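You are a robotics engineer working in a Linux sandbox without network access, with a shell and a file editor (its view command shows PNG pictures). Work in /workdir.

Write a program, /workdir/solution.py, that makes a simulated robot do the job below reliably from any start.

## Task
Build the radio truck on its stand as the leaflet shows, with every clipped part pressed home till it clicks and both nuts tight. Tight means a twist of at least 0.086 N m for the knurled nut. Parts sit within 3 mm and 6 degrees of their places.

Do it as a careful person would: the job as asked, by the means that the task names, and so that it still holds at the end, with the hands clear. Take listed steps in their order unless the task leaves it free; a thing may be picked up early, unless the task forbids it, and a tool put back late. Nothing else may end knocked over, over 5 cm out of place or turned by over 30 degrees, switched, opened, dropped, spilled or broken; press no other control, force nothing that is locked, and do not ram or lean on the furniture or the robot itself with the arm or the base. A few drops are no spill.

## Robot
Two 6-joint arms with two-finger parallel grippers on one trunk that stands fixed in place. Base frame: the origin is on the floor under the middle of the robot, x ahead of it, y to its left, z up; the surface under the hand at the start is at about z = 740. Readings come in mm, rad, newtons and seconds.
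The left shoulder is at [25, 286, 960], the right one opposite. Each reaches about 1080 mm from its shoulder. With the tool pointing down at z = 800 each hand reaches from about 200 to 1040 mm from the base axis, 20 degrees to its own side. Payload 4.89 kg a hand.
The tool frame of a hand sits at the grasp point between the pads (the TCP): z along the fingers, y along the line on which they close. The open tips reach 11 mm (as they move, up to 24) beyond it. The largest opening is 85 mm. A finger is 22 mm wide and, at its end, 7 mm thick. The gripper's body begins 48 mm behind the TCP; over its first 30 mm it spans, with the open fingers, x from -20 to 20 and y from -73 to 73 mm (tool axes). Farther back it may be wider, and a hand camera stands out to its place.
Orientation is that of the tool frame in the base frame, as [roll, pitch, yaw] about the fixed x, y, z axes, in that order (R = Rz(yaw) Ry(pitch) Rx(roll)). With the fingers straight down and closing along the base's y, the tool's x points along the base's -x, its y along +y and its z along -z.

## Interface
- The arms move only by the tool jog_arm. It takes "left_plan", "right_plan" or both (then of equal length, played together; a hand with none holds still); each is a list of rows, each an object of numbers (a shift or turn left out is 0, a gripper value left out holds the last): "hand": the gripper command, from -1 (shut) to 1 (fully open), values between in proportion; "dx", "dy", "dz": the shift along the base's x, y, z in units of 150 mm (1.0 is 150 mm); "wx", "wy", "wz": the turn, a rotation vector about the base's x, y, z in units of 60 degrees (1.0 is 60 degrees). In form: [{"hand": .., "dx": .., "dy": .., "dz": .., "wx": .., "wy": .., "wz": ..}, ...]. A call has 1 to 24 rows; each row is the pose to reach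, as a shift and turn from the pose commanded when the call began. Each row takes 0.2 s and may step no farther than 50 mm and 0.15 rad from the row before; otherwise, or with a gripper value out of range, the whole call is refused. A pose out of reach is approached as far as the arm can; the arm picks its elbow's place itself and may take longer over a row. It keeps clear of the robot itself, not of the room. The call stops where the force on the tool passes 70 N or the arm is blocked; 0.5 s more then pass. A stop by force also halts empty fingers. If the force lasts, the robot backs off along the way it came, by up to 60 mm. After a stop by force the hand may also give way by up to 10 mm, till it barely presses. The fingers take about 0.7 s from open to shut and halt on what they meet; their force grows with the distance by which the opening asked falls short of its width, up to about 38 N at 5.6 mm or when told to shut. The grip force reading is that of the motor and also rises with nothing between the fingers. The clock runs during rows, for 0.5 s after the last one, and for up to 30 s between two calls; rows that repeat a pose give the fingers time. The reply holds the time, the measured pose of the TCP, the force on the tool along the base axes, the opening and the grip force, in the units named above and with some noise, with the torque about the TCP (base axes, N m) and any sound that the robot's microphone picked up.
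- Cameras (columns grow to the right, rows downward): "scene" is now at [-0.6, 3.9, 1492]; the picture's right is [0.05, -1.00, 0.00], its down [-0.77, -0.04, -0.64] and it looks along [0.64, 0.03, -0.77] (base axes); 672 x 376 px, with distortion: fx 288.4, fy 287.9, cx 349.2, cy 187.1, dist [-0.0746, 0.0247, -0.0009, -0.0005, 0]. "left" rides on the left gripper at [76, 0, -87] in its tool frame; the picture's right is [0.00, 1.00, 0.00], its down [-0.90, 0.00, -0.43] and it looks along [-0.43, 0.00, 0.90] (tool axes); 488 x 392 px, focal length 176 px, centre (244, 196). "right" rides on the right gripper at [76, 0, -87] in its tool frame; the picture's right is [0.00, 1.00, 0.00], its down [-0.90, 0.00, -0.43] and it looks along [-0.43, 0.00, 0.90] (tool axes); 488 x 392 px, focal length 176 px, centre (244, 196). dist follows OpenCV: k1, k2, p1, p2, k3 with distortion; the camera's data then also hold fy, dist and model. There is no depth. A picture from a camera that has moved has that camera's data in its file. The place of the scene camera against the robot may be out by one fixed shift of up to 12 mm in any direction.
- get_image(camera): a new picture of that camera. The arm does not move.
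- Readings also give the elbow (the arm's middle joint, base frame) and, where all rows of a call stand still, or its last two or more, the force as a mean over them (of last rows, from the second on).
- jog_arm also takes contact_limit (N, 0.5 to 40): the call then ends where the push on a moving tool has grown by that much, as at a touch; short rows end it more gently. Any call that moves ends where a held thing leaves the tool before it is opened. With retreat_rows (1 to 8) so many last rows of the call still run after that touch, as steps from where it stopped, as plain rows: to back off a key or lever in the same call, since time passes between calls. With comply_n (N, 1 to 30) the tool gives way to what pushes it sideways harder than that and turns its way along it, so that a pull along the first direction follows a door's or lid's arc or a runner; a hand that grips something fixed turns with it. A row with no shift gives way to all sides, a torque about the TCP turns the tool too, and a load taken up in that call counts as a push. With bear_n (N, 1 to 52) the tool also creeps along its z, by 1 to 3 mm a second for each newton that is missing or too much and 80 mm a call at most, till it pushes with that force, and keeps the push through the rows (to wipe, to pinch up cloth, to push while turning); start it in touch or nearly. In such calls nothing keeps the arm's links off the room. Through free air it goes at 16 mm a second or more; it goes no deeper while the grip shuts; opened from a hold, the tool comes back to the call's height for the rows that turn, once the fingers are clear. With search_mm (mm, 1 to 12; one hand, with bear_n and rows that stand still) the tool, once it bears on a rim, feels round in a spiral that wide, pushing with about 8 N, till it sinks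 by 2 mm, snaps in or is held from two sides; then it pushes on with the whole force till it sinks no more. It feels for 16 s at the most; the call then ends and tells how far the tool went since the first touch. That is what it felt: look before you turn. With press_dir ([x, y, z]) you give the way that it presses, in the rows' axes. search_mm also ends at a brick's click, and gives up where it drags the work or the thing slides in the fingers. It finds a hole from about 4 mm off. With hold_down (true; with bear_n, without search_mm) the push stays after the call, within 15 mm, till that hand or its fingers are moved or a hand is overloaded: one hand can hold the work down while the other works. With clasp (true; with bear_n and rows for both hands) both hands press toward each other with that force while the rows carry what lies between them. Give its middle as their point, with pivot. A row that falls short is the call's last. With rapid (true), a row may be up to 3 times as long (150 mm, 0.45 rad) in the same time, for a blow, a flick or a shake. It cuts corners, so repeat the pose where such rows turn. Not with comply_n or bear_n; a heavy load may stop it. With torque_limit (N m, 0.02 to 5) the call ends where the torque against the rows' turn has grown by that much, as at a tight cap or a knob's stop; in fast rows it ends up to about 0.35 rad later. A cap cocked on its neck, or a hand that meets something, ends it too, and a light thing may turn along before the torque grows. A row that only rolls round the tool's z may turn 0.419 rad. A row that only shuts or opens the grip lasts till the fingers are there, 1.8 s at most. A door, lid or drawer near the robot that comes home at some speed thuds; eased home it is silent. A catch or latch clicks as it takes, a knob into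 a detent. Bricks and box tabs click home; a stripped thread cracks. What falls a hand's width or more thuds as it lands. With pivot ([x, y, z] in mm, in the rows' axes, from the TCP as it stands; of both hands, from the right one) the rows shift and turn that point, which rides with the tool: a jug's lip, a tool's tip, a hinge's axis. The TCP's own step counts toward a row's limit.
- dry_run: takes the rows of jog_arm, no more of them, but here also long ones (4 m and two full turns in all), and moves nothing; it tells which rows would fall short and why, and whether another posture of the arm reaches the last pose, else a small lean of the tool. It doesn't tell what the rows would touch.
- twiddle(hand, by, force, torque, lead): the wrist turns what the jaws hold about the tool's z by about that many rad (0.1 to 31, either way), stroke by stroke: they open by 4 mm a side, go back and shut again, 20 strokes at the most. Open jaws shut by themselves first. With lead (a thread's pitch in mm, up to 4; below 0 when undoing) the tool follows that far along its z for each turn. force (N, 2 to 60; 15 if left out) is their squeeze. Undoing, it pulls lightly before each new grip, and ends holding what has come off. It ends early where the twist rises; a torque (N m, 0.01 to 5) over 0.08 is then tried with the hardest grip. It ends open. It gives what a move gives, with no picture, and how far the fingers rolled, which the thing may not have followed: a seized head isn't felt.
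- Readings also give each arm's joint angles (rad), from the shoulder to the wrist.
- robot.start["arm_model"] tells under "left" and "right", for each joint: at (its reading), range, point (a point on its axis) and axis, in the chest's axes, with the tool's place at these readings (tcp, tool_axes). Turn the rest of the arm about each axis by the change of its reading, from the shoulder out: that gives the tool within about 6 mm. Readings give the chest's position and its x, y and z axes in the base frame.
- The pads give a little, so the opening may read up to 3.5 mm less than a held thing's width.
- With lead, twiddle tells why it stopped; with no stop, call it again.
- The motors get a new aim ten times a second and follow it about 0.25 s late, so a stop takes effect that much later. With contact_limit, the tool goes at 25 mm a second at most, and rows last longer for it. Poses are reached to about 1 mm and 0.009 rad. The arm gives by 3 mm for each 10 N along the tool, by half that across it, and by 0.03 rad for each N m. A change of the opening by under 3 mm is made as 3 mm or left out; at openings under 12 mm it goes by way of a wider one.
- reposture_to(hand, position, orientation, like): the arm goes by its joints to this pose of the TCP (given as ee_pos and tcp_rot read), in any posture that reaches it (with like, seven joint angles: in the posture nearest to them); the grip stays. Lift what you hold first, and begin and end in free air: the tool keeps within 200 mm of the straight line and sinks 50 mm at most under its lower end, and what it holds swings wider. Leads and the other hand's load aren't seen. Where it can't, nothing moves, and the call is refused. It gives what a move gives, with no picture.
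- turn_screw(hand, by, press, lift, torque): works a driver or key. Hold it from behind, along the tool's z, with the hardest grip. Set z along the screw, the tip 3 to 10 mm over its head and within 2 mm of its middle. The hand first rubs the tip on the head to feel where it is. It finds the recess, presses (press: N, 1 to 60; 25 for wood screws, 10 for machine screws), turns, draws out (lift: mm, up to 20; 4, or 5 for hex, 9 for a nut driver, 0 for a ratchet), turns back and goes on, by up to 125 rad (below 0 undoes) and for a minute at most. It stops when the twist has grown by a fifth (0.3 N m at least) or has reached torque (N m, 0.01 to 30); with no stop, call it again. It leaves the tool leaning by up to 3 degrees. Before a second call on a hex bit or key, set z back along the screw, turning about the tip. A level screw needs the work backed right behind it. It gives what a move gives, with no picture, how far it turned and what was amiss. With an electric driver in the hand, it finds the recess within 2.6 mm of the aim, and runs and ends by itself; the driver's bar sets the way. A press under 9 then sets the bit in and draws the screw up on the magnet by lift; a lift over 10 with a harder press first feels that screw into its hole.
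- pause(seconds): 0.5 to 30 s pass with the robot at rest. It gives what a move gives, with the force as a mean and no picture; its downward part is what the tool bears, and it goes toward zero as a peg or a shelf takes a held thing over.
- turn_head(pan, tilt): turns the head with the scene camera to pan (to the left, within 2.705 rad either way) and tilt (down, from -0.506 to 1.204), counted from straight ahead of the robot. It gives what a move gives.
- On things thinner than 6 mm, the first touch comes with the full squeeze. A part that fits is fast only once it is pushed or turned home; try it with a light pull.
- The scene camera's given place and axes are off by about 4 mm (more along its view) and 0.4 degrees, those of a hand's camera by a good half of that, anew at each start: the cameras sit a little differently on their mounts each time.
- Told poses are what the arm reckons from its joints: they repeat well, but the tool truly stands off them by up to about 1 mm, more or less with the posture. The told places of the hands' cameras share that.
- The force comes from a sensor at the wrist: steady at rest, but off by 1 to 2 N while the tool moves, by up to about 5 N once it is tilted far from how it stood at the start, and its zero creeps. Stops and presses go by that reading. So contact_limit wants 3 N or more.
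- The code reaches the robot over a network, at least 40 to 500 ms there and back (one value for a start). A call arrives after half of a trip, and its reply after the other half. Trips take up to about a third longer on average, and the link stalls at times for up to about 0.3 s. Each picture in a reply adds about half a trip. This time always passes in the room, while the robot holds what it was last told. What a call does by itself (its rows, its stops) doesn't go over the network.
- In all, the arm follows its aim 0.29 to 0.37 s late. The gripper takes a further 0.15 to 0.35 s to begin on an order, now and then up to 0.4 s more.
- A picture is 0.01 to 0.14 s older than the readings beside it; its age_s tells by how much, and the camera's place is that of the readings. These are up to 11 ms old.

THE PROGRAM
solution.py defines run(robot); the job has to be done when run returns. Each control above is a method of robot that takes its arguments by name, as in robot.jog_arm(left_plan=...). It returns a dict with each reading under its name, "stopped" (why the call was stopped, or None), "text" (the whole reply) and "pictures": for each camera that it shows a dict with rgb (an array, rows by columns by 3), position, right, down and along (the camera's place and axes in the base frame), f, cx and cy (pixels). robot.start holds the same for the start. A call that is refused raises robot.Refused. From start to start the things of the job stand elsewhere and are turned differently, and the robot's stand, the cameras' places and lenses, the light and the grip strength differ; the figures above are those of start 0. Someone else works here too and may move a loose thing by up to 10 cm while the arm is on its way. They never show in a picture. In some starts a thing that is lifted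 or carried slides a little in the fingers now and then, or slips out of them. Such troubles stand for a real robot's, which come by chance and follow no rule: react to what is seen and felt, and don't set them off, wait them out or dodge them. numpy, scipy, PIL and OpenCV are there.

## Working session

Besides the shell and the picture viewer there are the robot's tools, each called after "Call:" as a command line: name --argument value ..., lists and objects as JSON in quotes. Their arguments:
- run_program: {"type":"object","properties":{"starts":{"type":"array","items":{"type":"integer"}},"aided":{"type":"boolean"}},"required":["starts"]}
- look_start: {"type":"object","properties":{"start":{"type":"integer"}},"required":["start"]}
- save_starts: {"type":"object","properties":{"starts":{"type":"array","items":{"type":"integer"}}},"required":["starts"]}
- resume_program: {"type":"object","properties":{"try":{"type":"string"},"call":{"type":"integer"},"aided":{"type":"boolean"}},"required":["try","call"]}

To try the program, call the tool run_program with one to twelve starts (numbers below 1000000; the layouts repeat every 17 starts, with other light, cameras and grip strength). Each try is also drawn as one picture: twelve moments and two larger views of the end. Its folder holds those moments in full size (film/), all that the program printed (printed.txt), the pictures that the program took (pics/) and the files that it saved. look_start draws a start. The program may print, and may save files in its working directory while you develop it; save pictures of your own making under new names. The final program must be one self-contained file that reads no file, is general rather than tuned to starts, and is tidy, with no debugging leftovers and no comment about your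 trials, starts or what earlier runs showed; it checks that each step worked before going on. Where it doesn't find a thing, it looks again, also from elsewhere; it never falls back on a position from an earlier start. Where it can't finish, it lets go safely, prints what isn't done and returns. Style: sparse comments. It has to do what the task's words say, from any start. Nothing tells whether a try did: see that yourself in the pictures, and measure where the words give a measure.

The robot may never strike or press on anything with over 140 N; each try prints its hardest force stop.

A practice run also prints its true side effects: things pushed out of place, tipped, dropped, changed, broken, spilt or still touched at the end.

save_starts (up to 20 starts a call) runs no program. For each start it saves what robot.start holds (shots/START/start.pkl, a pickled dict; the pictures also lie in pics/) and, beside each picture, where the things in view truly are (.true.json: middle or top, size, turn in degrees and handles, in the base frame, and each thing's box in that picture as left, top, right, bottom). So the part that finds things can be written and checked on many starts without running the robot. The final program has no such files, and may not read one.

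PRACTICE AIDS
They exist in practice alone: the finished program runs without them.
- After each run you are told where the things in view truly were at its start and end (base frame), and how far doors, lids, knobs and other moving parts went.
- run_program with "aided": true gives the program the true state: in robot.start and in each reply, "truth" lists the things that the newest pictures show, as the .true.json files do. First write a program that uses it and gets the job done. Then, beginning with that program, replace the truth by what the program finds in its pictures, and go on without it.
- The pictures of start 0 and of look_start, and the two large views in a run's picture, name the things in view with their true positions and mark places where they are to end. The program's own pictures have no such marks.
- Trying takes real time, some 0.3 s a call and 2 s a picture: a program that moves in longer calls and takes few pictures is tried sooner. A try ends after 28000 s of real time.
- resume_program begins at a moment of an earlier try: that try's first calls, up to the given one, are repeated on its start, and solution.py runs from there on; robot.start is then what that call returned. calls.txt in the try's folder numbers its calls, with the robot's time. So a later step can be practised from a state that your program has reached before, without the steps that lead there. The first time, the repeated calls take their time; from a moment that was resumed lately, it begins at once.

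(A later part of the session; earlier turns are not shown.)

```bash
cd /workdir; ls; wc -l src/*.py dev/*.py tools/*.py; cat src/a_geometry.py src/b1_models.py
```

```text
dev
pics
runs
shots
solution.py
src
start0
tools
v
  211 src/a_geometry.py
  138 src/b1_models.py
   29 src/b2_gripper.py
   32 src/b3_bench.py
   56 src/b4_parts.py
  260 src/c_vision.py
  119 src/d_arm.py
  103 src/e_scene.py
   97 src/f_look.py
   86 src/g_find.py
   76 src/h_grasp.py
   34 src/i_build.py
   20 dev/e1.py
   13 dev/e2.py
   13 dev/e3.py
   26 dev/e4.py
    3 dev/peek.py
   43 dev/rec.py
   11 dev/survey.py
   29 dev/x.py
   49 tools/ba.py
    6 tools/build.py
   12 tools/d7.py
   68 tools/fit0.py
   21 tools/geo.py
   46 tools/lib.py
    8 tools/m.py
   18 tools/mock.py
   43 tools/ortho.py
   48 tools/x0.py
 1718 total
"""Builds the radio truck on its stand, part by part, in the order of the leaflet."""
import collections
import functools
import itertools

import cv2
import numpy as np
from scipy.spatial import ConvexHull, cKDTree
from scipy.spatial.transform import Rotation

cv2.setNumThreads(1)

# ---------------------------------------------------------------- poses (4 x 4, mm)

EX, EY, EZ = np.eye(3)
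RANDOM = np.random.default_rng(0)


def unit(v):
    return v / (np.linalg.norm(v, axis=-1, keepdims=True) + 1e-12)


def rotation(vector):
    return Rotation.from_rotvec(vector).as_matrix()


def rotvec(matrix):
    return Rotation.from_matrix(matrix).as_rotvec()


def pose(position=(0, 0, 0), axes=np.eye(3)):
    result = np.eye(4)
    result[:3, :3], result[:3, 3] = axes, position
    return result


def shift(x=0.0, y=0.0, z=0.0):
    return pose((x, y, z))


def turn(axis, degrees):
    return pose(axes=rotation(np.radians(degrees) * np.asarray(axis, float)))


def inverse(p):
    return pose(-p[:3, 3] @ p[:3, :3], p[:3, :3].T)


def apply(p, points):
    return points @ p[:3, :3].T + p[:3, 3]


def nudged(p, step):
    """The pose shifted by step[:3] and turned about its own origin by step[3:]."""
    return pose(p[:3, 3] + step[:3], rotation(step[3:6]) @ p[:3, :3])


def difference(a, b):
    return np.r_[a[:3, 3] - b[:3, 3], rotvec(a[:3, :3] @ b[:3, :3].T)]


def distance(a, b):
    return float(np.linalg.norm(a[:3, 3] - b[:3, 3]))


def angle(u, v):
    return float(np.degrees(np.arccos(np.clip(unit(u) @ unit(v), -1, 1))))


def swing(u, v):
    """The shortest rotation that takes direction u to direction v."""
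    axis = np.cross(u, v)
    if np.linalg.norm(axis) < 1e-6:
        axis = np.cross(u, EX if abs(u[0]) < 0.9 else EY)
    return rotation(unit(axis) * np.radians(angle(u, v)))


# ---------------------------------------------------------------- solids made of convex pieces

WOOD, BLACK, GREY, WHITE, RED, ORANGE, YELLOW, GREEN, BLUE, PURPLE, ANY = range(11)


def box(x, y, z, colour):
    spans = [(-s, s) if np.isscalar(s) else s for s in (x, y, z)]
    return np.array(list(itertools.product(*spans)), float), colour


def rod(axis, at, profile, colour, sides=20):
    """A convex turned piece along an axis; the profile lists (height, radius)."""
    a = (np.arange(sides) + 0.5) * 2 * np.pi / sides
    rings = [np.c_[at[0] + r * np.cos(a), at[1] + r * np.sin(a), np.full(sides, h)] for h, r in profile]
    return np.vstack(rings)[:, {'x': [2, 0, 1], 'y': [0, 2, 1], 'z': [0, 1, 2]}[axis]], colour


def tube(axis, at, span, radius, colour, sides=20):
    return rod(axis, at, [(span[0], radius), (span[1], radius)], colour, sides)


def slab(half_x, half_y, radius, z, colour):
    a = np.radians(np.linspace(0, 90, 5))
    corner = np.c_[half_x - radius + radius * np.cos(a), half_y - radius + radius * np.sin(a)]
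    return np.array([(sx * x, sy * y, h) for x, y in corner for sx in (-1, 1) for sy in (-1, 1) for h in z]), colour


def hull(points, colour):
    return np.array(points, float), colour


class Solid:
    def __init__(self, pieces, spacing=2.0):
        self.pieces = pieces
        self.corners = np.vstack([points for points, _ in pieces])
        self.low, self.high = self.corners.min(0), self.corners.max(0)
        self.middle = (self.low + self.high) / 2
        self.radius = float(np.linalg.norm(self.corners - self.middle, axis=1).max())
        planes, owners, samples = [], [], []
        for index, (points, _) in enumerate(pieces):
            shell = ConvexHull(points)
            faces, face_of = np.unique(shell.equations.round(4) + 0.0, axis=0, return_inverse=True)
            planes.append(faces)
            owners += [index] * len(faces)
            for i, k in zip(*np.nonzero(face_of[shell.neighbors] > face_of[:, None])):
                a, b = points[np.delete(shell.simplices[i], k)]
                length = np.linalg.norm(b - a)
                count = max(1, round(length / spacing))
                common = np.r_[(b - a) / length, faces[face_of[i], :3], faces[face_of[shell.neighbors[i, k]], :3], length / count]
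                samples.append(np.c_[a + np.outer((np.arange(count) + 0.5) / count, b - a), np.tile(common, (count, 1))])
        self.planes = np.vstack(planes).astype(np.float32)
        self.owners = np.array(owners)
        self.first = np.searchsorted(self.owners, np.arange(len(pieces) + 1))
        self.colours = np.array([colour for _, colour in pieces])[self.owners]
        self.bounds = np.array([(points.min(0), points.max(0)) for points, _ in pieces], np.float32)
        self.edges = np.vstack(samples)
        self.probes = np.vstack([self.corners, self.edges[:, :3]])
        self.sharp = (self.edges[:, 6:9] * self.edges[:, 9:12]).sum(1) < 0.8

    def depth(self, points):
        """How far each point lies outside the solid (negative: inside)."""
        heights = self.planes[:, :3] @ points.T.astype(np.float32) + self.planes[:, 3:]
        return np.min([heights[a:b].max(0) for a, b in itertools.pairwise(self.first)], axis=0)

    def skin(self):
        """Points spread evenly over the surface, in random order: places, normals, colours, and the whole area."""
        shells = [ConvexHull(points) for points, _ in self.pieces]
        corners = np.vstack([shell.points[shell.simplices] for shell in shells])
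        normals = np.vstack([shell.equations[:, :3] for shell in shells])
        colours = np.concatenate([[colour] * len(shell.simplices) for shell, (_, colour) in zip(shells, self.pieces)])
        areas = np.linalg.norm(np.cross(corners[:, 1] - corners[:, 0], corners[:, 2] - corners[:, 0]), axis=1) / 2
        which = RANDOM.choice(len(areas), 3000, p=areas / areas.sum())
        points = np.einsum('nk,nkd->nd', RANDOM.dirichlet((1, 1, 1), len(which)), corners[which])
        bare = self.depth(points + 0.1 * normals[which]) > 0.05
        points, which = points[bare], which[bare]
        order, apart = [0], np.full(len(points), np.inf)
        marks = np.c_[points, normals[which] * 2]
        while len(order) < 500:
            apart = np.minimum(apart, np.linalg.norm(marks - marks[order[-1]], axis=1))
            order.append(int(apart.argmax()))
        return points[order].astype(np.float32), normals[which[order]].astype(np.float32), colours[which[order]], areas.sum() * bare.mean()

    def cast(self, origin, rays):
        """For each ray, the multiple of it at which it meets the solid, and the face met (-1: none)."""
        rays = rays.astype(np.float32)
        origin = np.broadcast_to(origin, rays.shape).astype(np.float32)
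        reach, face = np.full(len(rays), np.inf, np.float32), np.full(len(rays), -1)
        scale = 1 / np.where(rays == 0, np.float32(1e-9), rays)
        ends = [(self.bounds[:, side, :, None] - origin.T) * scale.T for side in (0, 1)]
        near, far = np.minimum(*ends).max(1), np.maximum(*ends).min(1)
        for index, passes in enumerate((near <= far) & (far > 0)):
            which = np.nonzero(passes & (near[index] < reach))[0]
            if len(which):
                planes = self.planes[self.first[index]:self.first[index + 1]]
                slope = planes[:, :3] @ rays[which].T + np.float32(1e-12)
                cut = -(planes[:, :3] @ origin[which].T + planes[:, 3:]) / slope
                entries = np.where(slope < 0, cut, -np.inf)
                entry = entries.max(0)
                met = (entry < np.where(slope > 0, cut, np.inf).min(0)) & (entry > 0) & (entry < reach[which])
                reach[which[met]], face[which[met]] = entry[met], self.first[index] + entries.argmax(0)[met]
        return reach, face

    def outline(self, eye, width):
        """Edge points seen from the eye: place, direction across, length, and the faces on either side."""
        sight = self.edges[:, :3] - eye
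        front_a, front_b = (self.edges[:, 6:9] * sight).sum(1) < 0, (self.edges[:, 9:12] * sight).sum(1) < 0
        edges = self.edges[(front_a != front_b) | (self.sharp & front_a)]
        sight = edges[:, :3] - eye
        depth = np.linalg.norm(sight, axis=1)
        across = np.cross(sight / depth[:, None], edges[:, 3:6])
        length, across = edges[:, 12] * np.linalg.norm(across, axis=1), unit(across)
        reach, face = self.cast(eye, np.vstack([sight - width * across, sight + width * across]))
        gap, face = (np.minimum(reach, 9).reshape(2, -1) - 1) * depth, face.reshape(2, -1)
        colour = np.where(face < 0, -1, self.colours[face])
        bent = (self.planes[face[0], :3] * self.planes[face[1], :3]).sum(1) < 0.8
        keep = (gap.min(0) > -1 - 6 * width) & (gap.min(0) < 1 + 6 * width)
        keep &= (colour[0] != colour[1]) | bent | (abs(gap[0] - gap[1]) > 6)
        flip = gap[0] > gap[1]
        across[flip], face[:, flip] = -across[flip], face[::-1, flip]
        return edges[keep, :3], across[keep], length[keep], face[:, keep]


def gap(first, first_pose, second, second_pose, within=15.0):
    """The clearance between two solids, where it is less than the given limit."""
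    relative = inverse(second_pose) @ first_pose
    least = within
    if np.linalg.norm(apply(relative, first.middle) - second.middle) < first.radius + second.radius + within:
        for a, b, move in ((first, second, relative), (second, first, inverse(relative))):
            points = apply(move, a.probes)
            points = points[((points > b.low - least) & (points < b.high + least)).all(1)]
            if len(points):
                least = min(least, float(b.depth(points).min()))
    return least


# ---------------------------------------------------------------- the kit; x to the truck's front, y to its left

BOTH = (-1, 1)
THIN = 0.15


def sided(span, side):
    return side * span[0], side * span[1]


def post(x, y, profile, colour=GREY):
    return rod('z', (x, y), profile, colour, 12)


def spot(x, y, z, radius, colour):
    return tube('z', (x, y), (z - THIN, z + THIN), radius, colour, 12)


def brackets(x, y, half_x, half_y, arm, height):
    pieces = []
    for end in BOTH:
        pieces.append(box(np.add(x, sided((half_x, half_x + 2), end)), (y - half_y - 2, y + half_y + 2), (0, height), GREY))
        pieces += [box(np.add(x, sided((half_x - arm, half_x), end)), np.add(y, sided((half_y, half_y + 2), side)), (0, height), GREY) for side in BOTH]
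    return pieces


def chassis_pieces():
    pieces = [slab(138, 34, 10, (-2.6, 0), GREY), hull([(x, y, z) for x, y in ((110, -7), (110, 7), (118.5, 0)) for z in (0, THIN)], WHITE)]
    for side in BOTH:
        pieces.append(box((-76, 73), sided((31.4, 34), side), (0, 10.6), GREY))
        for x in (-88, 85):
            pieces.append(box((x - 3.3, x + 3.3), sided((24, 34), side), (0, 11.4), GREY))
            pieces += [hull([(x + end * (7.65 + a * (4.35 - cut)), side * (29 + b * (5 - cut)), z)
                             for a in BOTH for b in BOTH for z, cut in ((0, 0), (25.5, 0), (27.5, 1.1))], GREY) for end in BOTH]
        pieces += [post(129 * end, 15 * side, [(0, 2.3), (9, 2.3)]) for end in BOTH]
    pieces += brackets(-8, 0, 31.6, 16.6, 14, 5) + brackets(55, 15, 13.6, 8.7, 6, 3) + brackets(55, -15.7, 12.1, 6.6, 5, 4)
    for x in (-106, 104):
        pieces += [post(x, 0, [(0, 4), (42, 4)]), post(x, 0, [(42, 2.5), (53, 2.5)])]
    for x in (-47, 31):
        pieces += [post(x, 0, [(0, 4), (18, 4)]), post(x, 0, [(18, 1.8), (33, 1.8)], ANY)]
    return pieces


def axle_pieces(outer, geared):
    pieces = [tube('y', (0, 0), (-35, 35), 2.8, ANY, 12), tube('y', (0, 0), (-12, 12), 4.8, BLACK, 12)]
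    for side in BOTH:
        pieces += [rod('y', (0, 0), [(side * 39.3, 27), (side * 42, 29.6), (side * (outer - 3), 29.6), (side * outer, 27)], BLACK, 24),
                   tube('y', (0, 0), sided((39.1, outer + THIN), side), 18, ANY),
                   tube('y', (0, 0), sided((34.4, 39), side), 4.3, BLACK, 12)]
    if geared:
        pieces.append(tube('y', (0, 0), (15, 21), 13, WHITE))
    return pieces


def motor_pieces():
    return [rod('y', (0, 0), [(-15.5, 12), (9.5, 12), (11, 10.5)], GREY), tube('y', (0, 0), (-20.5, -15.5), 12, RED),
            tube('y', (0, 0), (-21, -20.5), 11.5, ANY), tube('y', (0, 0), (11, 15), 1.2, ANY, 8), tube('y', (0, 0), (15, 21), 8.5, YELLOW)]


def keeper_pieces():
    pieces = [box(11.5, 34.5, (0, 2.5), BLUE), box(5, 16, (2.5, 11.5), BLUE)]
    for side in BOTH:
        pieces += [box(7, sided((32, 34.5), side), (-7, 0), BLUE), box(3, sided((24, 32), side), (-11.5, 0), BLUE)]
    return pieces


def servo_pieces():
    return [box(11.5, 6, (-15, 7), PURPLE), tube('z', (5.5, 0), (7, 11), 5.5, PURPLE), tube('z', (5.5, 0), (11, 13), 2.3, WHITE, 12),
            box((-8, 9), 2, (13, 14.7), WHITE)]


def receiver_pieces():
    return [box(13, 8, 8, GREEN)] + [box((x - 1, x + 1), 5.5, (8, 8 + THIN), BLACK) for x in (-8, -4, 4, 8)]


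def battery_pieces():
    return [box(31, 16, 9, BLUE), box(27.5, 13, (9, 9 + THIN), WHITE)]


def strap_pieces():
    return [slab(46, 7, 5, (0, 3), BLACK), box(16, 3.5, (3, 13), BLACK)] + [spot(39 * side, 0, z, 2.5, ANY) for side in BOTH for z in (0, 3)]


def nut_pieces():
    return [tube('z', (0, 0), (-6.3, 6.3), 7.8, RED)] + [spot(0, 0, 6.3 * side, 2.7, ANY) for side in BOTH]


def bumper_pieces():
    return [slab(8.5, 29, 6, (-8, 8), ORANGE)] + [spot(0, 15 * side, 8 * end, 2.6, BLACK) for side in BOTH for end in BOTH]


def body_pieces():
    def pane(points, out):
        return hull([np.add(p, lift * np.array(out)) for p in points for lift in (-1, 0.3)], BLACK)

    cab = [(x, side * 28, z) for side in BOTH for x, z in ((-36, 0), (46, 0), (-32, 29), (22, 29))]
    pieces = [slab(118, 38, 14, (-24.5, 0), YELLOW), hull(cab, YELLOW), box((52, 92), 13, (0, 1.5), YELLOW),
              pane([(x, side * 26, z) for side in BOTH for x, z in ((42.5, 4.2), (24, 26.6))], (0.77, 0, 0.64)),
              box((118, 118.3), 13, (-17, -5), BLACK), post(66, 27, [(0, 4.5), (10, 4.5)], BLACK)]
    pieces += [spot(x, 0, 0, 2.9, BLACK) for x in (-106, 104)]
    for side in BOTH:
        pieces += [post(-76, 18 * side, [(0, 2), (7, 2)], YELLOW), post(4, 15 * side, [(29, 2), (36, 2)], YELLOW),
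                   pane([(x, side * 28, z) for x, z in ((-24, 5), (38, 5), (20, 25), (-24, 25))], (0, side, 0)),
                   box(100, sided((38, 38.2), side), (-11, -8), BLACK)]
    return pieces


def spoiler_pieces():
    pieces = [box(15, 44, (20, 23), RED), box((-15, -13), 44, (23, 29), RED)]
    for side in BOTH:
        pieces += [box(17, sided((44, 46), side), (18, 34), RED), post(0, 18 * side, [(0, 5), (20, 5)], RED)]
    return pieces


def lamp_bar_pieces():
    return [box(5.5, 25, 6, BLACK)] + [tube('x', (y, 0), (5.5, 6.5), 4, WHITE, 12) for y in (-18, -6, 6, 18)] + [
        spot(0, 15 * side, -6, 2.4, ANY) for side in BOTH]


def stopper_pieces():
    return [rod('z', (0, 0), [(-6.7, 7), (5.2, 7), (6.7, 5.5)], BLACK), spot(0, 0, -6.7, 2.8, ANY)]


def aerial_pieces():
    return [post(0, 0, [(0, 2), (13, 2)], BLACK), post(0, 0, [(13, 4.1), (29, 4.1)], BLACK), post(0, 0, [(29, 1.6), (118.5, 1.6)], WHITE),
            post(0, 0, [(118.5, 2.5), (125, 2.5)], RED)]


SOLIDS = {
    'chassis': Solid(chassis_pieces(), 3),
    'geared axle': Solid(axle_pieces(64, True), 3),
    'plain axle': Solid(axle_pieces(58, False), 3),
    'motor': Solid(motor_pieces()), 'keeper': Solid(keeper_pieces()), 'servo': Solid(servo_pieces()), 'receiver': Solid(receiver_pieces()),
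    'battery': Solid(battery_pieces()), 'strap': Solid(strap_pieces()), 'nut': Solid(nut_pieces()), 'bumper': Solid(bumper_pieces()),
    'body': Solid(body_pieces(), 3), 'spoiler': Solid(spoiler_pieces()), 'lamp bar': Solid(lamp_bar_pieces()), 'stopper': Solid(stopper_pieces()), 'aerial': Solid(aerial_pieces()),
}
```

```bash
cd /workdir; cat src/b2_gripper.py src/b3_bench.py src/b4_parts.py src/c_vision.py
```

```text
# ---------------------------------------------------------------- the gripper, in the tool frame

def finger_tip(opening):
    return np.sqrt(57.5 ** 2 - (opening / 2 - 5.65) ** 2) - 33


@functools.cache
def gripper(opening):
    def link(half_x, joints, side):
        ring = np.radians(np.arange(22.5, 360, 45))
        return hull([(x, side * (y + 6.3 * np.cos(a)), z + 6.3 * np.sin(a)) for x in (-half_x, half_x) for y, z in joints for a in ring], BLACK)

    pad, tip = opening / 2, finger_tip(opening)
    swung = 0.51 - np.arcsin((pad - 5.65) / 57.5)
    inner, outer, crank = (pad + 7.5, tip - 44.5), (pad + 25.5, tip - 51), (30.6 + 32 * np.cos(swung), -83.5 + 32 * np.sin(swung))
    pieces = []
    for side in BOTH:
        pieces += [box(11, sided((pad, pad + 7), side), (tip - 37.5, tip), BLACK),
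                   hull([(x, side * (pad + y), tip - z) for x in (-7, 7) for y, z in ((7, 6), (13, 9), (14.5, 44), (7, 44))], BLACK),
                   link(13.5, (inner, outer), side), link(17, (inner, (13.2, -77.5)), side), link(16, (outer, crank), side)]
    pieces += [hull([(a * x, b * y, z) for a in BOTH for b in BOTH for x, y, z in ((13, 21, -48), (18, 38, -66), (20, 42, -100))], BLACK),
               tube('z', (0, 0), (-200, -95), 40, BLACK, 12), box((-57, -36), 17, (-123, -84), BLACK),
               hull([(x, y, z) for y in (-16, 16) for x, z in ((38, -125), (38, -112), (62, -90), (90, -77), (100, -98), (70, -112))], BLACK)]
    return Solid(pieces, 6)


PADS = Solid([box((-11.3, 10.7), sided((42.6, 49.6), side), (-26.5, 10), BLACK) for side in BOTH], 1)


# ---------------------------------------------------------------- the workplace, seen from the chassis on its stand

TABLE, BOARD_TOP = -41.0, -27.0
BOARD_SPAN = np.array([(-449, -128), (449, 172)])


def easel(x, foot):
    return hull([(end, y, z) for end in x for y, z in ((foot, TABLE), (foot + 165, 230), (foot + 220, TABLE))], WHITE)


def fixture_pieces():
    def block(x, y, height):
        return box(x, y, (BOARD_TOP, BOARD_TOP + height), WOOD)

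    pieces = [box(*BOARD_SPAN.T, (TABLE, BOARD_TOP), WOOD), block((241, 270), (3, 31), 15)]
    pieces += [block((x - 3.5, x + 3.5), (32, 152), 3) for x in (-329, -290, -244, -205)]
    pieces += [block((-401, -366), (y - 3, y + 3), 12) for y in (25, 48)] + [block((x - 12, x + 12), (-68, -28), 10) for x in (-263, -205)]
    pieces += [block((383, 387), (y - 2, y + 2), 8) for y in (0, -36)]
    for side in BOTH:
        pieces += [block(sided((26, 50), side), 46, 23.6), block(sided((138.5, 150), side), 15, 31)]
        pieces += [block(sided((26, 50), side), sided((34.5, 46), end), 31) for end in BOTH]
    return pieces


FIXTURES = Solid(fixture_pieces(), 4)
NEIGHBOURS = Solid([box((485, 610), (-135, -75), (TABLE, 0), GREEN), box((488, 592), (-22, 22), (TABLE, -3), WHITE),
                    box((492, 558), (68, 108), (TABLE, 18), YELLOW)], 4)
ROOM = Solid([box((-900, 1500), (-900, 900), (-80, TABLE), WOOD), box((-900, -625), (-900, 900), (TABLE, 1200), GREY),
              box((-900, 1500), (375, 900), (TABLE, 1200), GREY), box((295, 1500), (265, 400), (185, 255), WHITE),
              easel((-255, 190), 178), easel((605, 1060), 158)], 40)


# ---------------------------------------------------------------- how each kind of part may lie, and where it is taken

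Kind = collections.namedtuple('Kind', 'colour count ups round_about pinches')
# The jaws close along the axis to the width; the fingertips go about so deep past the point.
Pinch = collections.namedtuple('Pinch', 'axis width point depth cost', defaults=(0,))


def leaning(degrees, toward=EX):
    return np.cos(np.radians(degrees)) * EZ + np.sin(np.radians(degrees)) * toward


KINDS = {
    'body': Kind(YELLOW, 1, [EZ], None, [Pinch(EY, 56, (0, 0, 18), 12)]),
    'geared axle': Kind(BLACK, 1, [EZ], 'y', [Pinch(EY, 24.7, (0, 51.6 * side, 20), 4) for side in BOTH]),
    'plain axle': Kind(BLACK, 1, [EZ], 'y', [Pinch(EY, 18.7, (0, 48.6 * side, 20), 4) for side in BOTH]),
    'spoiler': Kind(RED, 1, [EZ, leaning(45), leaning(-45), -EZ], None, [Pinch(EX, 30, (0, 0, 22), 7)]),
    'battery': Kind(BLUE, 1, [EZ, -EZ, EY], 'half', [Pinch(EY, 32, (0, 0, 3), 6)]),
    'keeper': Kind(BLUE, 2, [EZ, leaning(55), leaning(125), -EZ], 'half', [Pinch(EY, 32, (0, 0, 7), 3)]),
    'bumper': Kind(ORANGE, 2, [EZ, EX], 'half', [Pinch(EY, 58, (0, 0, 2), 5), Pinch(EX, 17, (0, 0, 2), 5)]),
    'motor': Kind(GREY, 1, [EZ, EY, -EY], 'y', [Pinch(EY, 42, (0, 0, 0), 5)]),
    'servo': Kind(PURPLE, 1, [EZ, EY, -EY, EX, -EX], None, [Pinch(EY, 12, (0, 0, -1), 7)]),
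    'receiver': Kind(GREEN, 1, [EZ, EY, -EZ], 'half', [Pinch(EY, 16, (0, 0, 2), 2.7)]),
    'strap': Kind(BLACK, 1, [EZ, EY, -EZ], 'half', [Pinch(EY, 7, (0, 0, 8), 3.5)]),
    'lamp bar': Kind(BLACK, 1, [EZ, EX, -EX, -EZ], None, [Pinch(EY, 50, (0, 0, 1), 4)]),
    'nut': Kind(RED, 2, [EZ, EX], 'z', [Pinch(EY, 15.6, (0, 0, 2), 3)]),
    'stopper': Kind(BLACK, 2, [EZ, EX], 'z', [Pinch(EY, 14, (0, 0, 2), 5)]),
    'aerial': Kind(None, 1, [EZ], 'z', [Pinch(EY, 8.2, (0, 0, 23), 5)]),
}
AERIAL_HOLDER = shift(255.5, 17.3, -26)

# The leaflet's order: the part, its place on the chassis, and how far it slides down in touch with its seat.
Step = collections.namedtuple('Step', 'kind seat entry force')
DECK = 42.0 + 2
STEPS = [
    Step('motor', shift(-68, 0.7, 13), 14, 20),
    Step('geared axle', shift(-87.7, 0, 13.5), 18, 10),
    Step('plain axle', shift(85.3, 0, 13.5), 18, 10),
    Step('keeper', shift(-88, 0, 28), 13, 20),
    Step('keeper', shift(85, 0, 28), 13, 20),
    Step('receiver', shift(55, 15, 8), 6, 20),
    Step('servo', shift(55, -15.7, 15), 6, 20),
    Step('battery', shift(-8, 0, 9), 8, 10),
    Step('strap', shift(-8, 0, 18), 16, 10),
    Step('nut', shift(-47, 0, 27.3), 12, 5),
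    Step('nut', shift(31, 0, 27.3), 12, 5),
    Step('bumper', shift(-129, 0, 8), 10, 20),
    Step('bumper', shift(129, 0, 8), 10, 20),
    Step('body', shift(0, 0, DECK), 30, 10),
    Step('stopper', shift(-106, 0, DECK + 6.7), 10, 20),
    Step('stopper', shift(104, 0, DECK + 6.7), 10, 20),
    Step('aerial', shift(66, 27, DECK + 10), 9, 20),
    Step('lamp bar', shift(4, 0, DECK + 35), 8, 20),
    Step('spoiler', shift(-76, 0, DECK), 8, 20),
]


# ---------------------------------------------------------------- pictures

# Mean and spread of log red/green, log green/blue and log brightness, all counted from those of the wood.
PALETTE = {
    WOOD: ((0.01, 0.01, -0.3), (0.05, 0.07, 0.6)),
    BLACK: ((-0.12, -0.28, -1.1), (0.07, 0.12, 0.65)),
    GREY: ((-0.14, -0.33, -0.35), (0.07, 0.1, 0.5)),
    WHITE: ((-0.11, -0.28, 0.1), (0.06, 0.1, 0.45)),
    RED: ((0.65, -0.2, -0.5), (0.25, 0.15, 0.55)),
    ORANGE: ((0.35, 0.3, -0.3), (0.13, 0.22, 0.55)),
    YELLOW: ((0.07, 0.8, -0.35), (0.08, 0.36, 0.5)),
    GREEN: ((-0.58, 0.15, -0.7), (0.2, 0.15, 0.5)),
    BLUE: ((-0.52, -0.75, -0.55), (0.22, 0.18, 0.6)),
    PURPLE: ((0.13, -0.68, -0.9), (0.12, 0.27, 0.6)),
}
FULL = 100
CAMERA = shift(76, 0, -87) @ turn(EZ, 90) @ turn(EX, -25.5)


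def sample(image, pixels):
    flat = pixels.astype(np.float32).reshape(-1, 2)
    padded = np.resize(flat, (-(-len(flat) // 1024), 1024, 2))
    values = cv2.remap(image, padded, None, cv2.INTER_LINEAR)
    return values.reshape((-1,) + image.shape[2:])[:len(flat)].reshape(pixels.shape[:-1] + image.shape[2:])


class View:
    """A picture of a hand's camera. The mount is that camera's error of place, shared by all its views."""

    def __init__(self, picture, mount, tool, opening):
        axes = Rotation.from_matrix(np.stack([picture['right'], picture['down'], picture['along']], 1)).as_matrix()
        self.told = pose(tool[:3, 3], axes @ CAMERA[:3, :3].T) @ CAMERA
        self.mount, self.tool = mount, tool
        self.focal, self.centre = picture['f'], np.array([picture['cx'], picture['cy']]) - 0.5
        self.rgb = np.asarray(picture['rgb'])
        self.tones = cv2.GaussianBlur(np.sqrt(self.rgb.astype(np.float32) + 6), (0, 0), 0.6)
        covered = np.zeros(self.rgb.shape[:2], np.uint8)
        for points, _ in gripper(round(opening)).pieces[:-3]:
            shape = cv2.convexHull((self.project(apply(tool, points)).clip(-999, 999) * 16).astype(np.int32))
            cv2.fillConvexPoly(covered, shape, 1, shift=4)
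        covered[[0, -1]] = covered[:, [0, -1]] = 1
        self.free = 1 - cv2.dilate(covered, np.ones((3, 3), np.uint8))

    @property
    def camera(self):
        return self.told @ nudged(np.eye(4), self.mount)

    def pixels(self, local):
        return self.centre + self.focal * local[..., :2] / np.maximum(local[..., 2:], 1e-3)

    def project(self, points):
        return self.pixels(apply(inverse(self.camera), points))

    def cells(self, pixels):
        height, width = self.free.shape
        return (pixels[..., 1] + 0.5).clip(0, height - 1).astype(int) * width + (pixels[..., 0] + 0.5).clip(0, width - 1).astype(int)

    def sees(self, points):
        return self.free.ravel()[self.cells(self.project(points))] > 0

    def evidence(self):
        """For each colour and pixel: from -FULL (surely another colour) to FULL (surely this one); 0 where hidden."""
        logs = np.log(cv2.GaussianBlur(self.rgb.astype(np.float32), (0, 0), 0.7) + 8).reshape(-1, 3).T
        shades = np.stack([logs[0] - logs[1], logs[1] - logs[2], logs.mean(0)])
        wooden = (abs(shades[0] - 0.15) < 0.2) & (abs(shades[1] - 0.4) < 0.25) & (shades[2] > 3.6) & (self.free.ravel() > 0)
        shades -= np.median(shades[:, wooden], axis=1, keepdims=True) if wooden.sum() > 500 else [[0.14], [0.35], [4.8]]
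        odds = np.zeros((len(PALETTE), shades.shape[1]), np.float32)
        for colour, (mean, spread) in PALETTE.items():
            squares = (((shades - np.float32(mean)[:, None]) / np.float32(spread)[:, None]) ** 2).sum(0)
            odds[colour] = (1 + squares / 8) ** -5.5 / np.prod(spread)
        rest = odds[WOOD] + 0.01 * odds[1:].sum(0) + 0.1
        evidence = (odds - rest) / (odds + rest)
        evidence[WOOD] = np.tanh(np.log(odds[WOOD] / odds[1:].max(0)) / 2)
        return (np.vstack([evidence, 0 * rest]) * self.free.ravel() * FULL).astype(np.int8)

    def draw(self, solid, place, margin=0):
        """The pixels round a solid, and the colour that it gives each of them (-1: none)."""
        relative = inverse(place) @ self.camera
        corners = self.project(apply(place, solid.corners))
        low = np.floor(corners.min(0) - margin).clip(0, self.free.shape[::-1]).astype(int)
        high = np.ceil(corners.max(0) + margin + 1).clip(0, self.free.shape[::-1]).astype(int)
        pixels = np.stack(np.meshgrid(np.arange(low[0], high[0]), np.arange(low[1], high[1])), -1)
        rays = np.c_[(pixels.reshape(-1, 2) - self.centre) / self.focal, np.ones(pixels.size // 2)]
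        _, face = solid.cast(relative[:3, 3], rays @ relative[:3, :3].T)
        return self.cells(pixels), np.where(face < 0, -1, solid.colours[face]).reshape(pixels.shape[:2])

    def explain(self, solid, place):
        """Takes a known thing out of the colour evidence."""
        cells, colours = self.draw(solid, place, 2)
        if cells.size:
            matched = (colours >= 0) & (self.evidence[colours, cells] > -FULL / 2)
            self.evidence[:, cells[cv2.dilate(matched.astype(np.uint8), np.ones((3, 3), np.uint8)) > 0]] = 0


def nearest_views(views, point, count):
    seeing = [view for view in views if view.sees(point + 12 * np.array([EX, -EX, EY, -EY])).all()]
    return sorted(seeing, key=lambda view: np.linalg.norm(view.camera[:3, 3] - point))[:count]


# ---------------------------------------------------------------- finding a pose by its colours

def likeness(solid, axes, places, views, count):
    """For many poses at once: the area (mm2) that has the right colour less the area that has not."""
    points, normals, colours = (values[:count] for values in solid.skin[:3])
    total = np.zeros(len(axes))
    for view in views:
        camera = view.camera
        turned = (camera[:3, :3].T @ axes).astype(np.float32)
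        moved = ((places - camera[:3, 3]) @ camera[:3, :3]).astype(np.float32)
        local = points @ turned.transpose(0, 2, 1) + moved[:, None]
        facing = -np.einsum('hij,hi->hj', turned, moved) @ normals.T - (normals * points).sum(1)
        matches = view.evidence[colours, view.cells(view.pixels(local))]
        total += (facing.clip(0) * matches).sum(1) / np.linalg.norm(moved, axis=1)
    return total * solid.skin[3] / (len(points) * FULL * len(views))


def settle(solid, axes, places, floor):
    """Lowers or raises the poses till they rest on the floor."""
    points = solid.skin[0][:120] @ axes.transpose(0, 2, 1) + places[:, None]
    return places + np.outer((floor(points) - points[..., 2]).max(1), EZ)


def climb(solid, axes, places, views, spread, floor=None, rounds=10):
    """Improves each pose by random steps that shrink; the spread gives their first size (mm, rad)."""
    tries = 48
    for size in np.geomspace(1, 0.2, rounds):
        steps = RANDOM.normal(size=(len(axes), tries, 6)) * spread * size
        steps[:, 0] = 0
        turned = rotation(steps[..., 3:].reshape(-1, 3)) @ axes.repeat(tries, 0)
        moved = (places + axes @ solid.middle).repeat(tries, 0) + steps[..., :3].reshape(-1, 3) - turned @ solid.middle
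        scores = likeness(solid, turned, settle(solid, turned, moved, floor) if floor else moved, views, 160).reshape(-1, tries)
        step = np.take_along_axis(steps, np.argsort(-scores, 1)[:, :5, None], 1).mean(1)
        middles, axes = places + axes @ solid.middle + step[:, :3], rotation(step[:, 3:]) @ axes
        places = middles - axes @ solid.middle
        places = settle(solid, axes, places, floor) if floor else places
    return axes, places, likeness(solid, axes, places, views, 500)


def search(solid, colour, ups, point, views, floor, tries=500, lean=1.0):
    """The best pose for each side that may lie upward, of a solid that covers this point; best first."""
    flat = np.array([swing(up, EZ) for up in ups]).repeat(tries, 0)
    axes = rotation(RANDOM.normal(size=(len(flat), 3)) * (0.12, 0.12, 0) * lean) @ rotation(np.outer(RANDOM.uniform(0, 2 * np.pi, len(flat)), EZ)) @ flat
    anchors = RANDOM.choice(solid.skin[0][solid.skin[2] == colour], len(flat))
    anchors += RANDOM.uniform(size=(len(flat), 1)) ** 2 * (solid.middle - anchors)
    places = settle(solid, axes, point - np.einsum('hij,hj->hi', axes, anchors), floor)
    scores = likeness(solid, axes, places, views, 60).reshape(len(ups), tries)
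    seeds = (np.argsort(-scores, 1)[:, :2] + tries * np.arange(len(ups))[:, None]).ravel()
    stride, twist = 1 + solid.radius / 20, min(0.25, 0.05 + 4 / solid.radius)
    axes, places, scores = climb(solid, axes[seeds], places[seeds], views, (stride, stride, 0, twist * lean, twist * lean, twist), floor)
    return [(scores[i], pose(places[i], axes[i])) for i in np.argsort(-scores)]


def blobs(colour, grid, views, size, count, allowed=True):
    """The points of a grid (3 mm) where the views agree most on a patch of this colour and size."""
    total, weight = np.zeros(grid.shape[:2], np.float32), np.full(grid.shape[:2], 0.2, np.float32)
    for view in views:
        local = apply(inverse(view.camera), grid).astype(np.float32)
        cells = view.cells(view.pixels(local))
        nearness = view.free.ravel()[cells] * (9e4 / (local ** 2).sum(-1)).clip(0, 2) ** 2
        total, weight = total + nearness * view.evidence[colour, cells] / FULL, weight + nearness
    agreed = (total / weight + 0.5).clip(0)
    agreed = (cv2.GaussianBlur(agreed, (0, 0), size / 9) - 0.8 * cv2.GaussianBlur(agreed, (0, 0), size / 3)) * allowed
    width = 2 * int(size / 3) + 1
    peaks = np.argwhere((agreed == cv2.dilate(agreed, np.ones((width, width), np.uint8))) & (agreed > 0.08))
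    return [grid[i, j] for i, j in sorted(peaks, key=lambda peak: -agreed[tuple(peak)])[:count]]


def agreement(solid, place, views):
    """The shares of a solid's picture that match in colour, and of its rim that wrongly have its main colour."""
    inside, outside = [], []
    for view in views:
        cells, colours = view.draw(solid, place, 4)
        if (colours >= 0).any():
            shown = (view.free.ravel()[cells] > 0)
            away = cv2.distanceTransform((colours < 0).astype(np.uint8), cv2.DIST_L2, 3)
            inside.append(view.evidence[colours, cells][shown & (colours >= 0) & (colours != ANY)])
            outside.append(view.evidence[np.bincount(colours[colours >= 0]).argmax(), cells][shown & (away > 1.5) & (away < 4)])
    inside, outside = np.concatenate(inside + [[0]]), np.concatenate(outside + [[0]])
    return float(inside.mean() / FULL), float(outside.clip(0).mean() / FULL)


# ---------------------------------------------------------------- refining a pose by its edges

Edges = collections.namedtuple('Edges', 'points local slope offset weight length strength')


def find_edges(solid, place, view, reach, screens=()):
    """Looks across each edge of the solid, within reach pixels, for the edge in the picture."""
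    relative = inverse(view.camera) @ place
    points, across, length, _ = solid.outline(inverse(relative)[:3, 3], 0.3)
    local = apply(relative, points)
    pixels = view.pixels(local)
    normal = (view.pixels(apply(relative, points + across * 0.1)) - pixels) / 0.1
    length, normal = np.minimum(length * np.linalg.norm(normal, axis=1) / 3, 1), unit(normal)
    shown = local[:, 2] > 20
    for side in (-reach, 0, reach) if solid is not PADS else ():
        shown &= view.free.ravel()[view.cells(pixels + side * normal)] > 0
    for screen, screen_place in screens:
        eye = apply(inverse(screen_place), view.camera[:3, 3])
        shown[shown] = screen.cast(eye, apply(inverse(screen_place) @ place, points[shown]) - eye)[0] > 0.99
    if shown.sum() < 3:
        return None
    points, local, pixels, normal, length = (values[shown] for values in (points, local, pixels, normal, length))
    steps = np.arange(-reach - 1, reach + 1.01, 0.5)
    lines = pixels[:, None] + normal[:, None] * steps[:, None]
    profile = sum(sample(view.tones, lines + normal[:, None, ::-1] * (side, -side)) for side in (-0.8, 0, 0.8)) / 3
    contrast, steps = np.linalg.norm(profile[:, 2:] - profile[:, :-2], axis=2), steps[1:-1]
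    peaks = (contrast[:, 1:-1] >= contrast[:, 2:]) & (contrast[:, 1:-1] > contrast[:, :-2])
    rows, common, width = np.arange(len(points)), np.zeros(len(points)), min(reach, 3)
    if reach > width:
        # From far off, the edges first vote on a shift that they have in common.
        shifts = np.array([(u, v) for u in steps for v in steps if np.hypot(u, v) <= reach - 1])
        votes = length @ np.sqrt(contrast)[rows[:, None], np.rint(2 * (normal @ shifts.T - steps[0])).astype(int)]
        common, width = normal @ shifts[votes.argmax()], 2
    best = (peaks * contrast[:, 1:-1] * np.exp(-((steps[1:-1] - common[:, None]) / width) ** 2)).argmax(1)
    before, peak, after = (contrast[rows, best + k] for k in range(3))
    strength = peaks[rows, best] * np.minimum(peak / 1.2, 1) ** 2
    offset = (steps[best + 1] + 0.25 * (before - after) / np.minimum(before - 2 * peak + after, -1e-6)) * peaks[rows, best]
    slope = np.c_[normal, -(normal * local[:, :2]).sum(1) / local[:, 2]] * view.focal / local[:, 2:]
    return Edges(points, local, slope, offset, strength * length / (1 + (3 * (offset - common) / width) ** 2), length, strength)


def refine(solid, place, views, spread=(20, 20, 20, 0.5, 0.5, 0.5), reaches=(4, 3, 3, 2, 2, 1.5), screens=(), calibrate=False,
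           expected=None, frame=np.eye(3)):
    """The pose that lays the solid's edges on those in the views, and the share of them that then coincide.

    The spread tells how far (mm, rad; along the frame's axes) it may lie from the expected pose. To calibrate
    is to fit the mount of the views' camera as well, helped by the open fingers.
    """
    expected = place if expected is None else expected
    axes = np.kron(np.eye(2), frame)
    prior = np.zeros((12, 12))
    prior[:6, :6] = axes @ np.diag(np.array(spread, float) ** -2) @ axes.T
    prior[6:, 6:] = np.diag(np.repeat((3, 0.008) if calibrate else (1e-6, 1e-6), 3) ** -2)
    support = 0.0
    for reach in reaches:
        matrix, vector = prior.copy(), -prior @ np.r_[difference(place, expected), views[0].mount * calibrate]
        found = [(view, edges) for view in views if (edges := find_edges(solid, place, view, reach, screens))]
        for view, edges in found:
            slope = edges.slope @ view.camera[:3, :3].T
            rows = np.c_[slope, np.cross(edges.points @ place[:3, :3].T, slope), -edges.slope, -np.cross(edges.local, edges.slope)]
            normal, pull = (rows.T * edges.weight) @ rows, (rows.T * edges.weight) @ edges.offset
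            # Each view may itself be out of place by a fraction of a millimetre.
            give = normal[:, :3] @ np.linalg.inv(normal[:3, :3] + np.eye(3) / 0.25 ** 2)
            matrix, vector = matrix + normal - give @ normal[:3], vector + pull - give @ pull[:3]
        for view in views if calibrate else ():
            edges = find_edges(PADS, view.told @ inverse(CAMERA), view, reach)
            rows = -np.c_[edges.slope, np.cross(edges.local, edges.slope)]
            matrix[6:, 6:] += (rows.T * edges.weight) @ rows / len(views)
            vector[6:] += (rows.T * edges.weight) @ edges.offset / len(views)
        step = np.linalg.solve(matrix, vector)
        place = nudged(place, step[:6])
        views[0].mount += step[6:] * calibrate
        if found:
            support = (sum(edges.length * np.sqrt(edges.strength) @ np.exp(-edges.offset ** 2) for _, edges in found)
                       / sum(edges.length.sum() for _, edges in found))
    return place, float(support)
```

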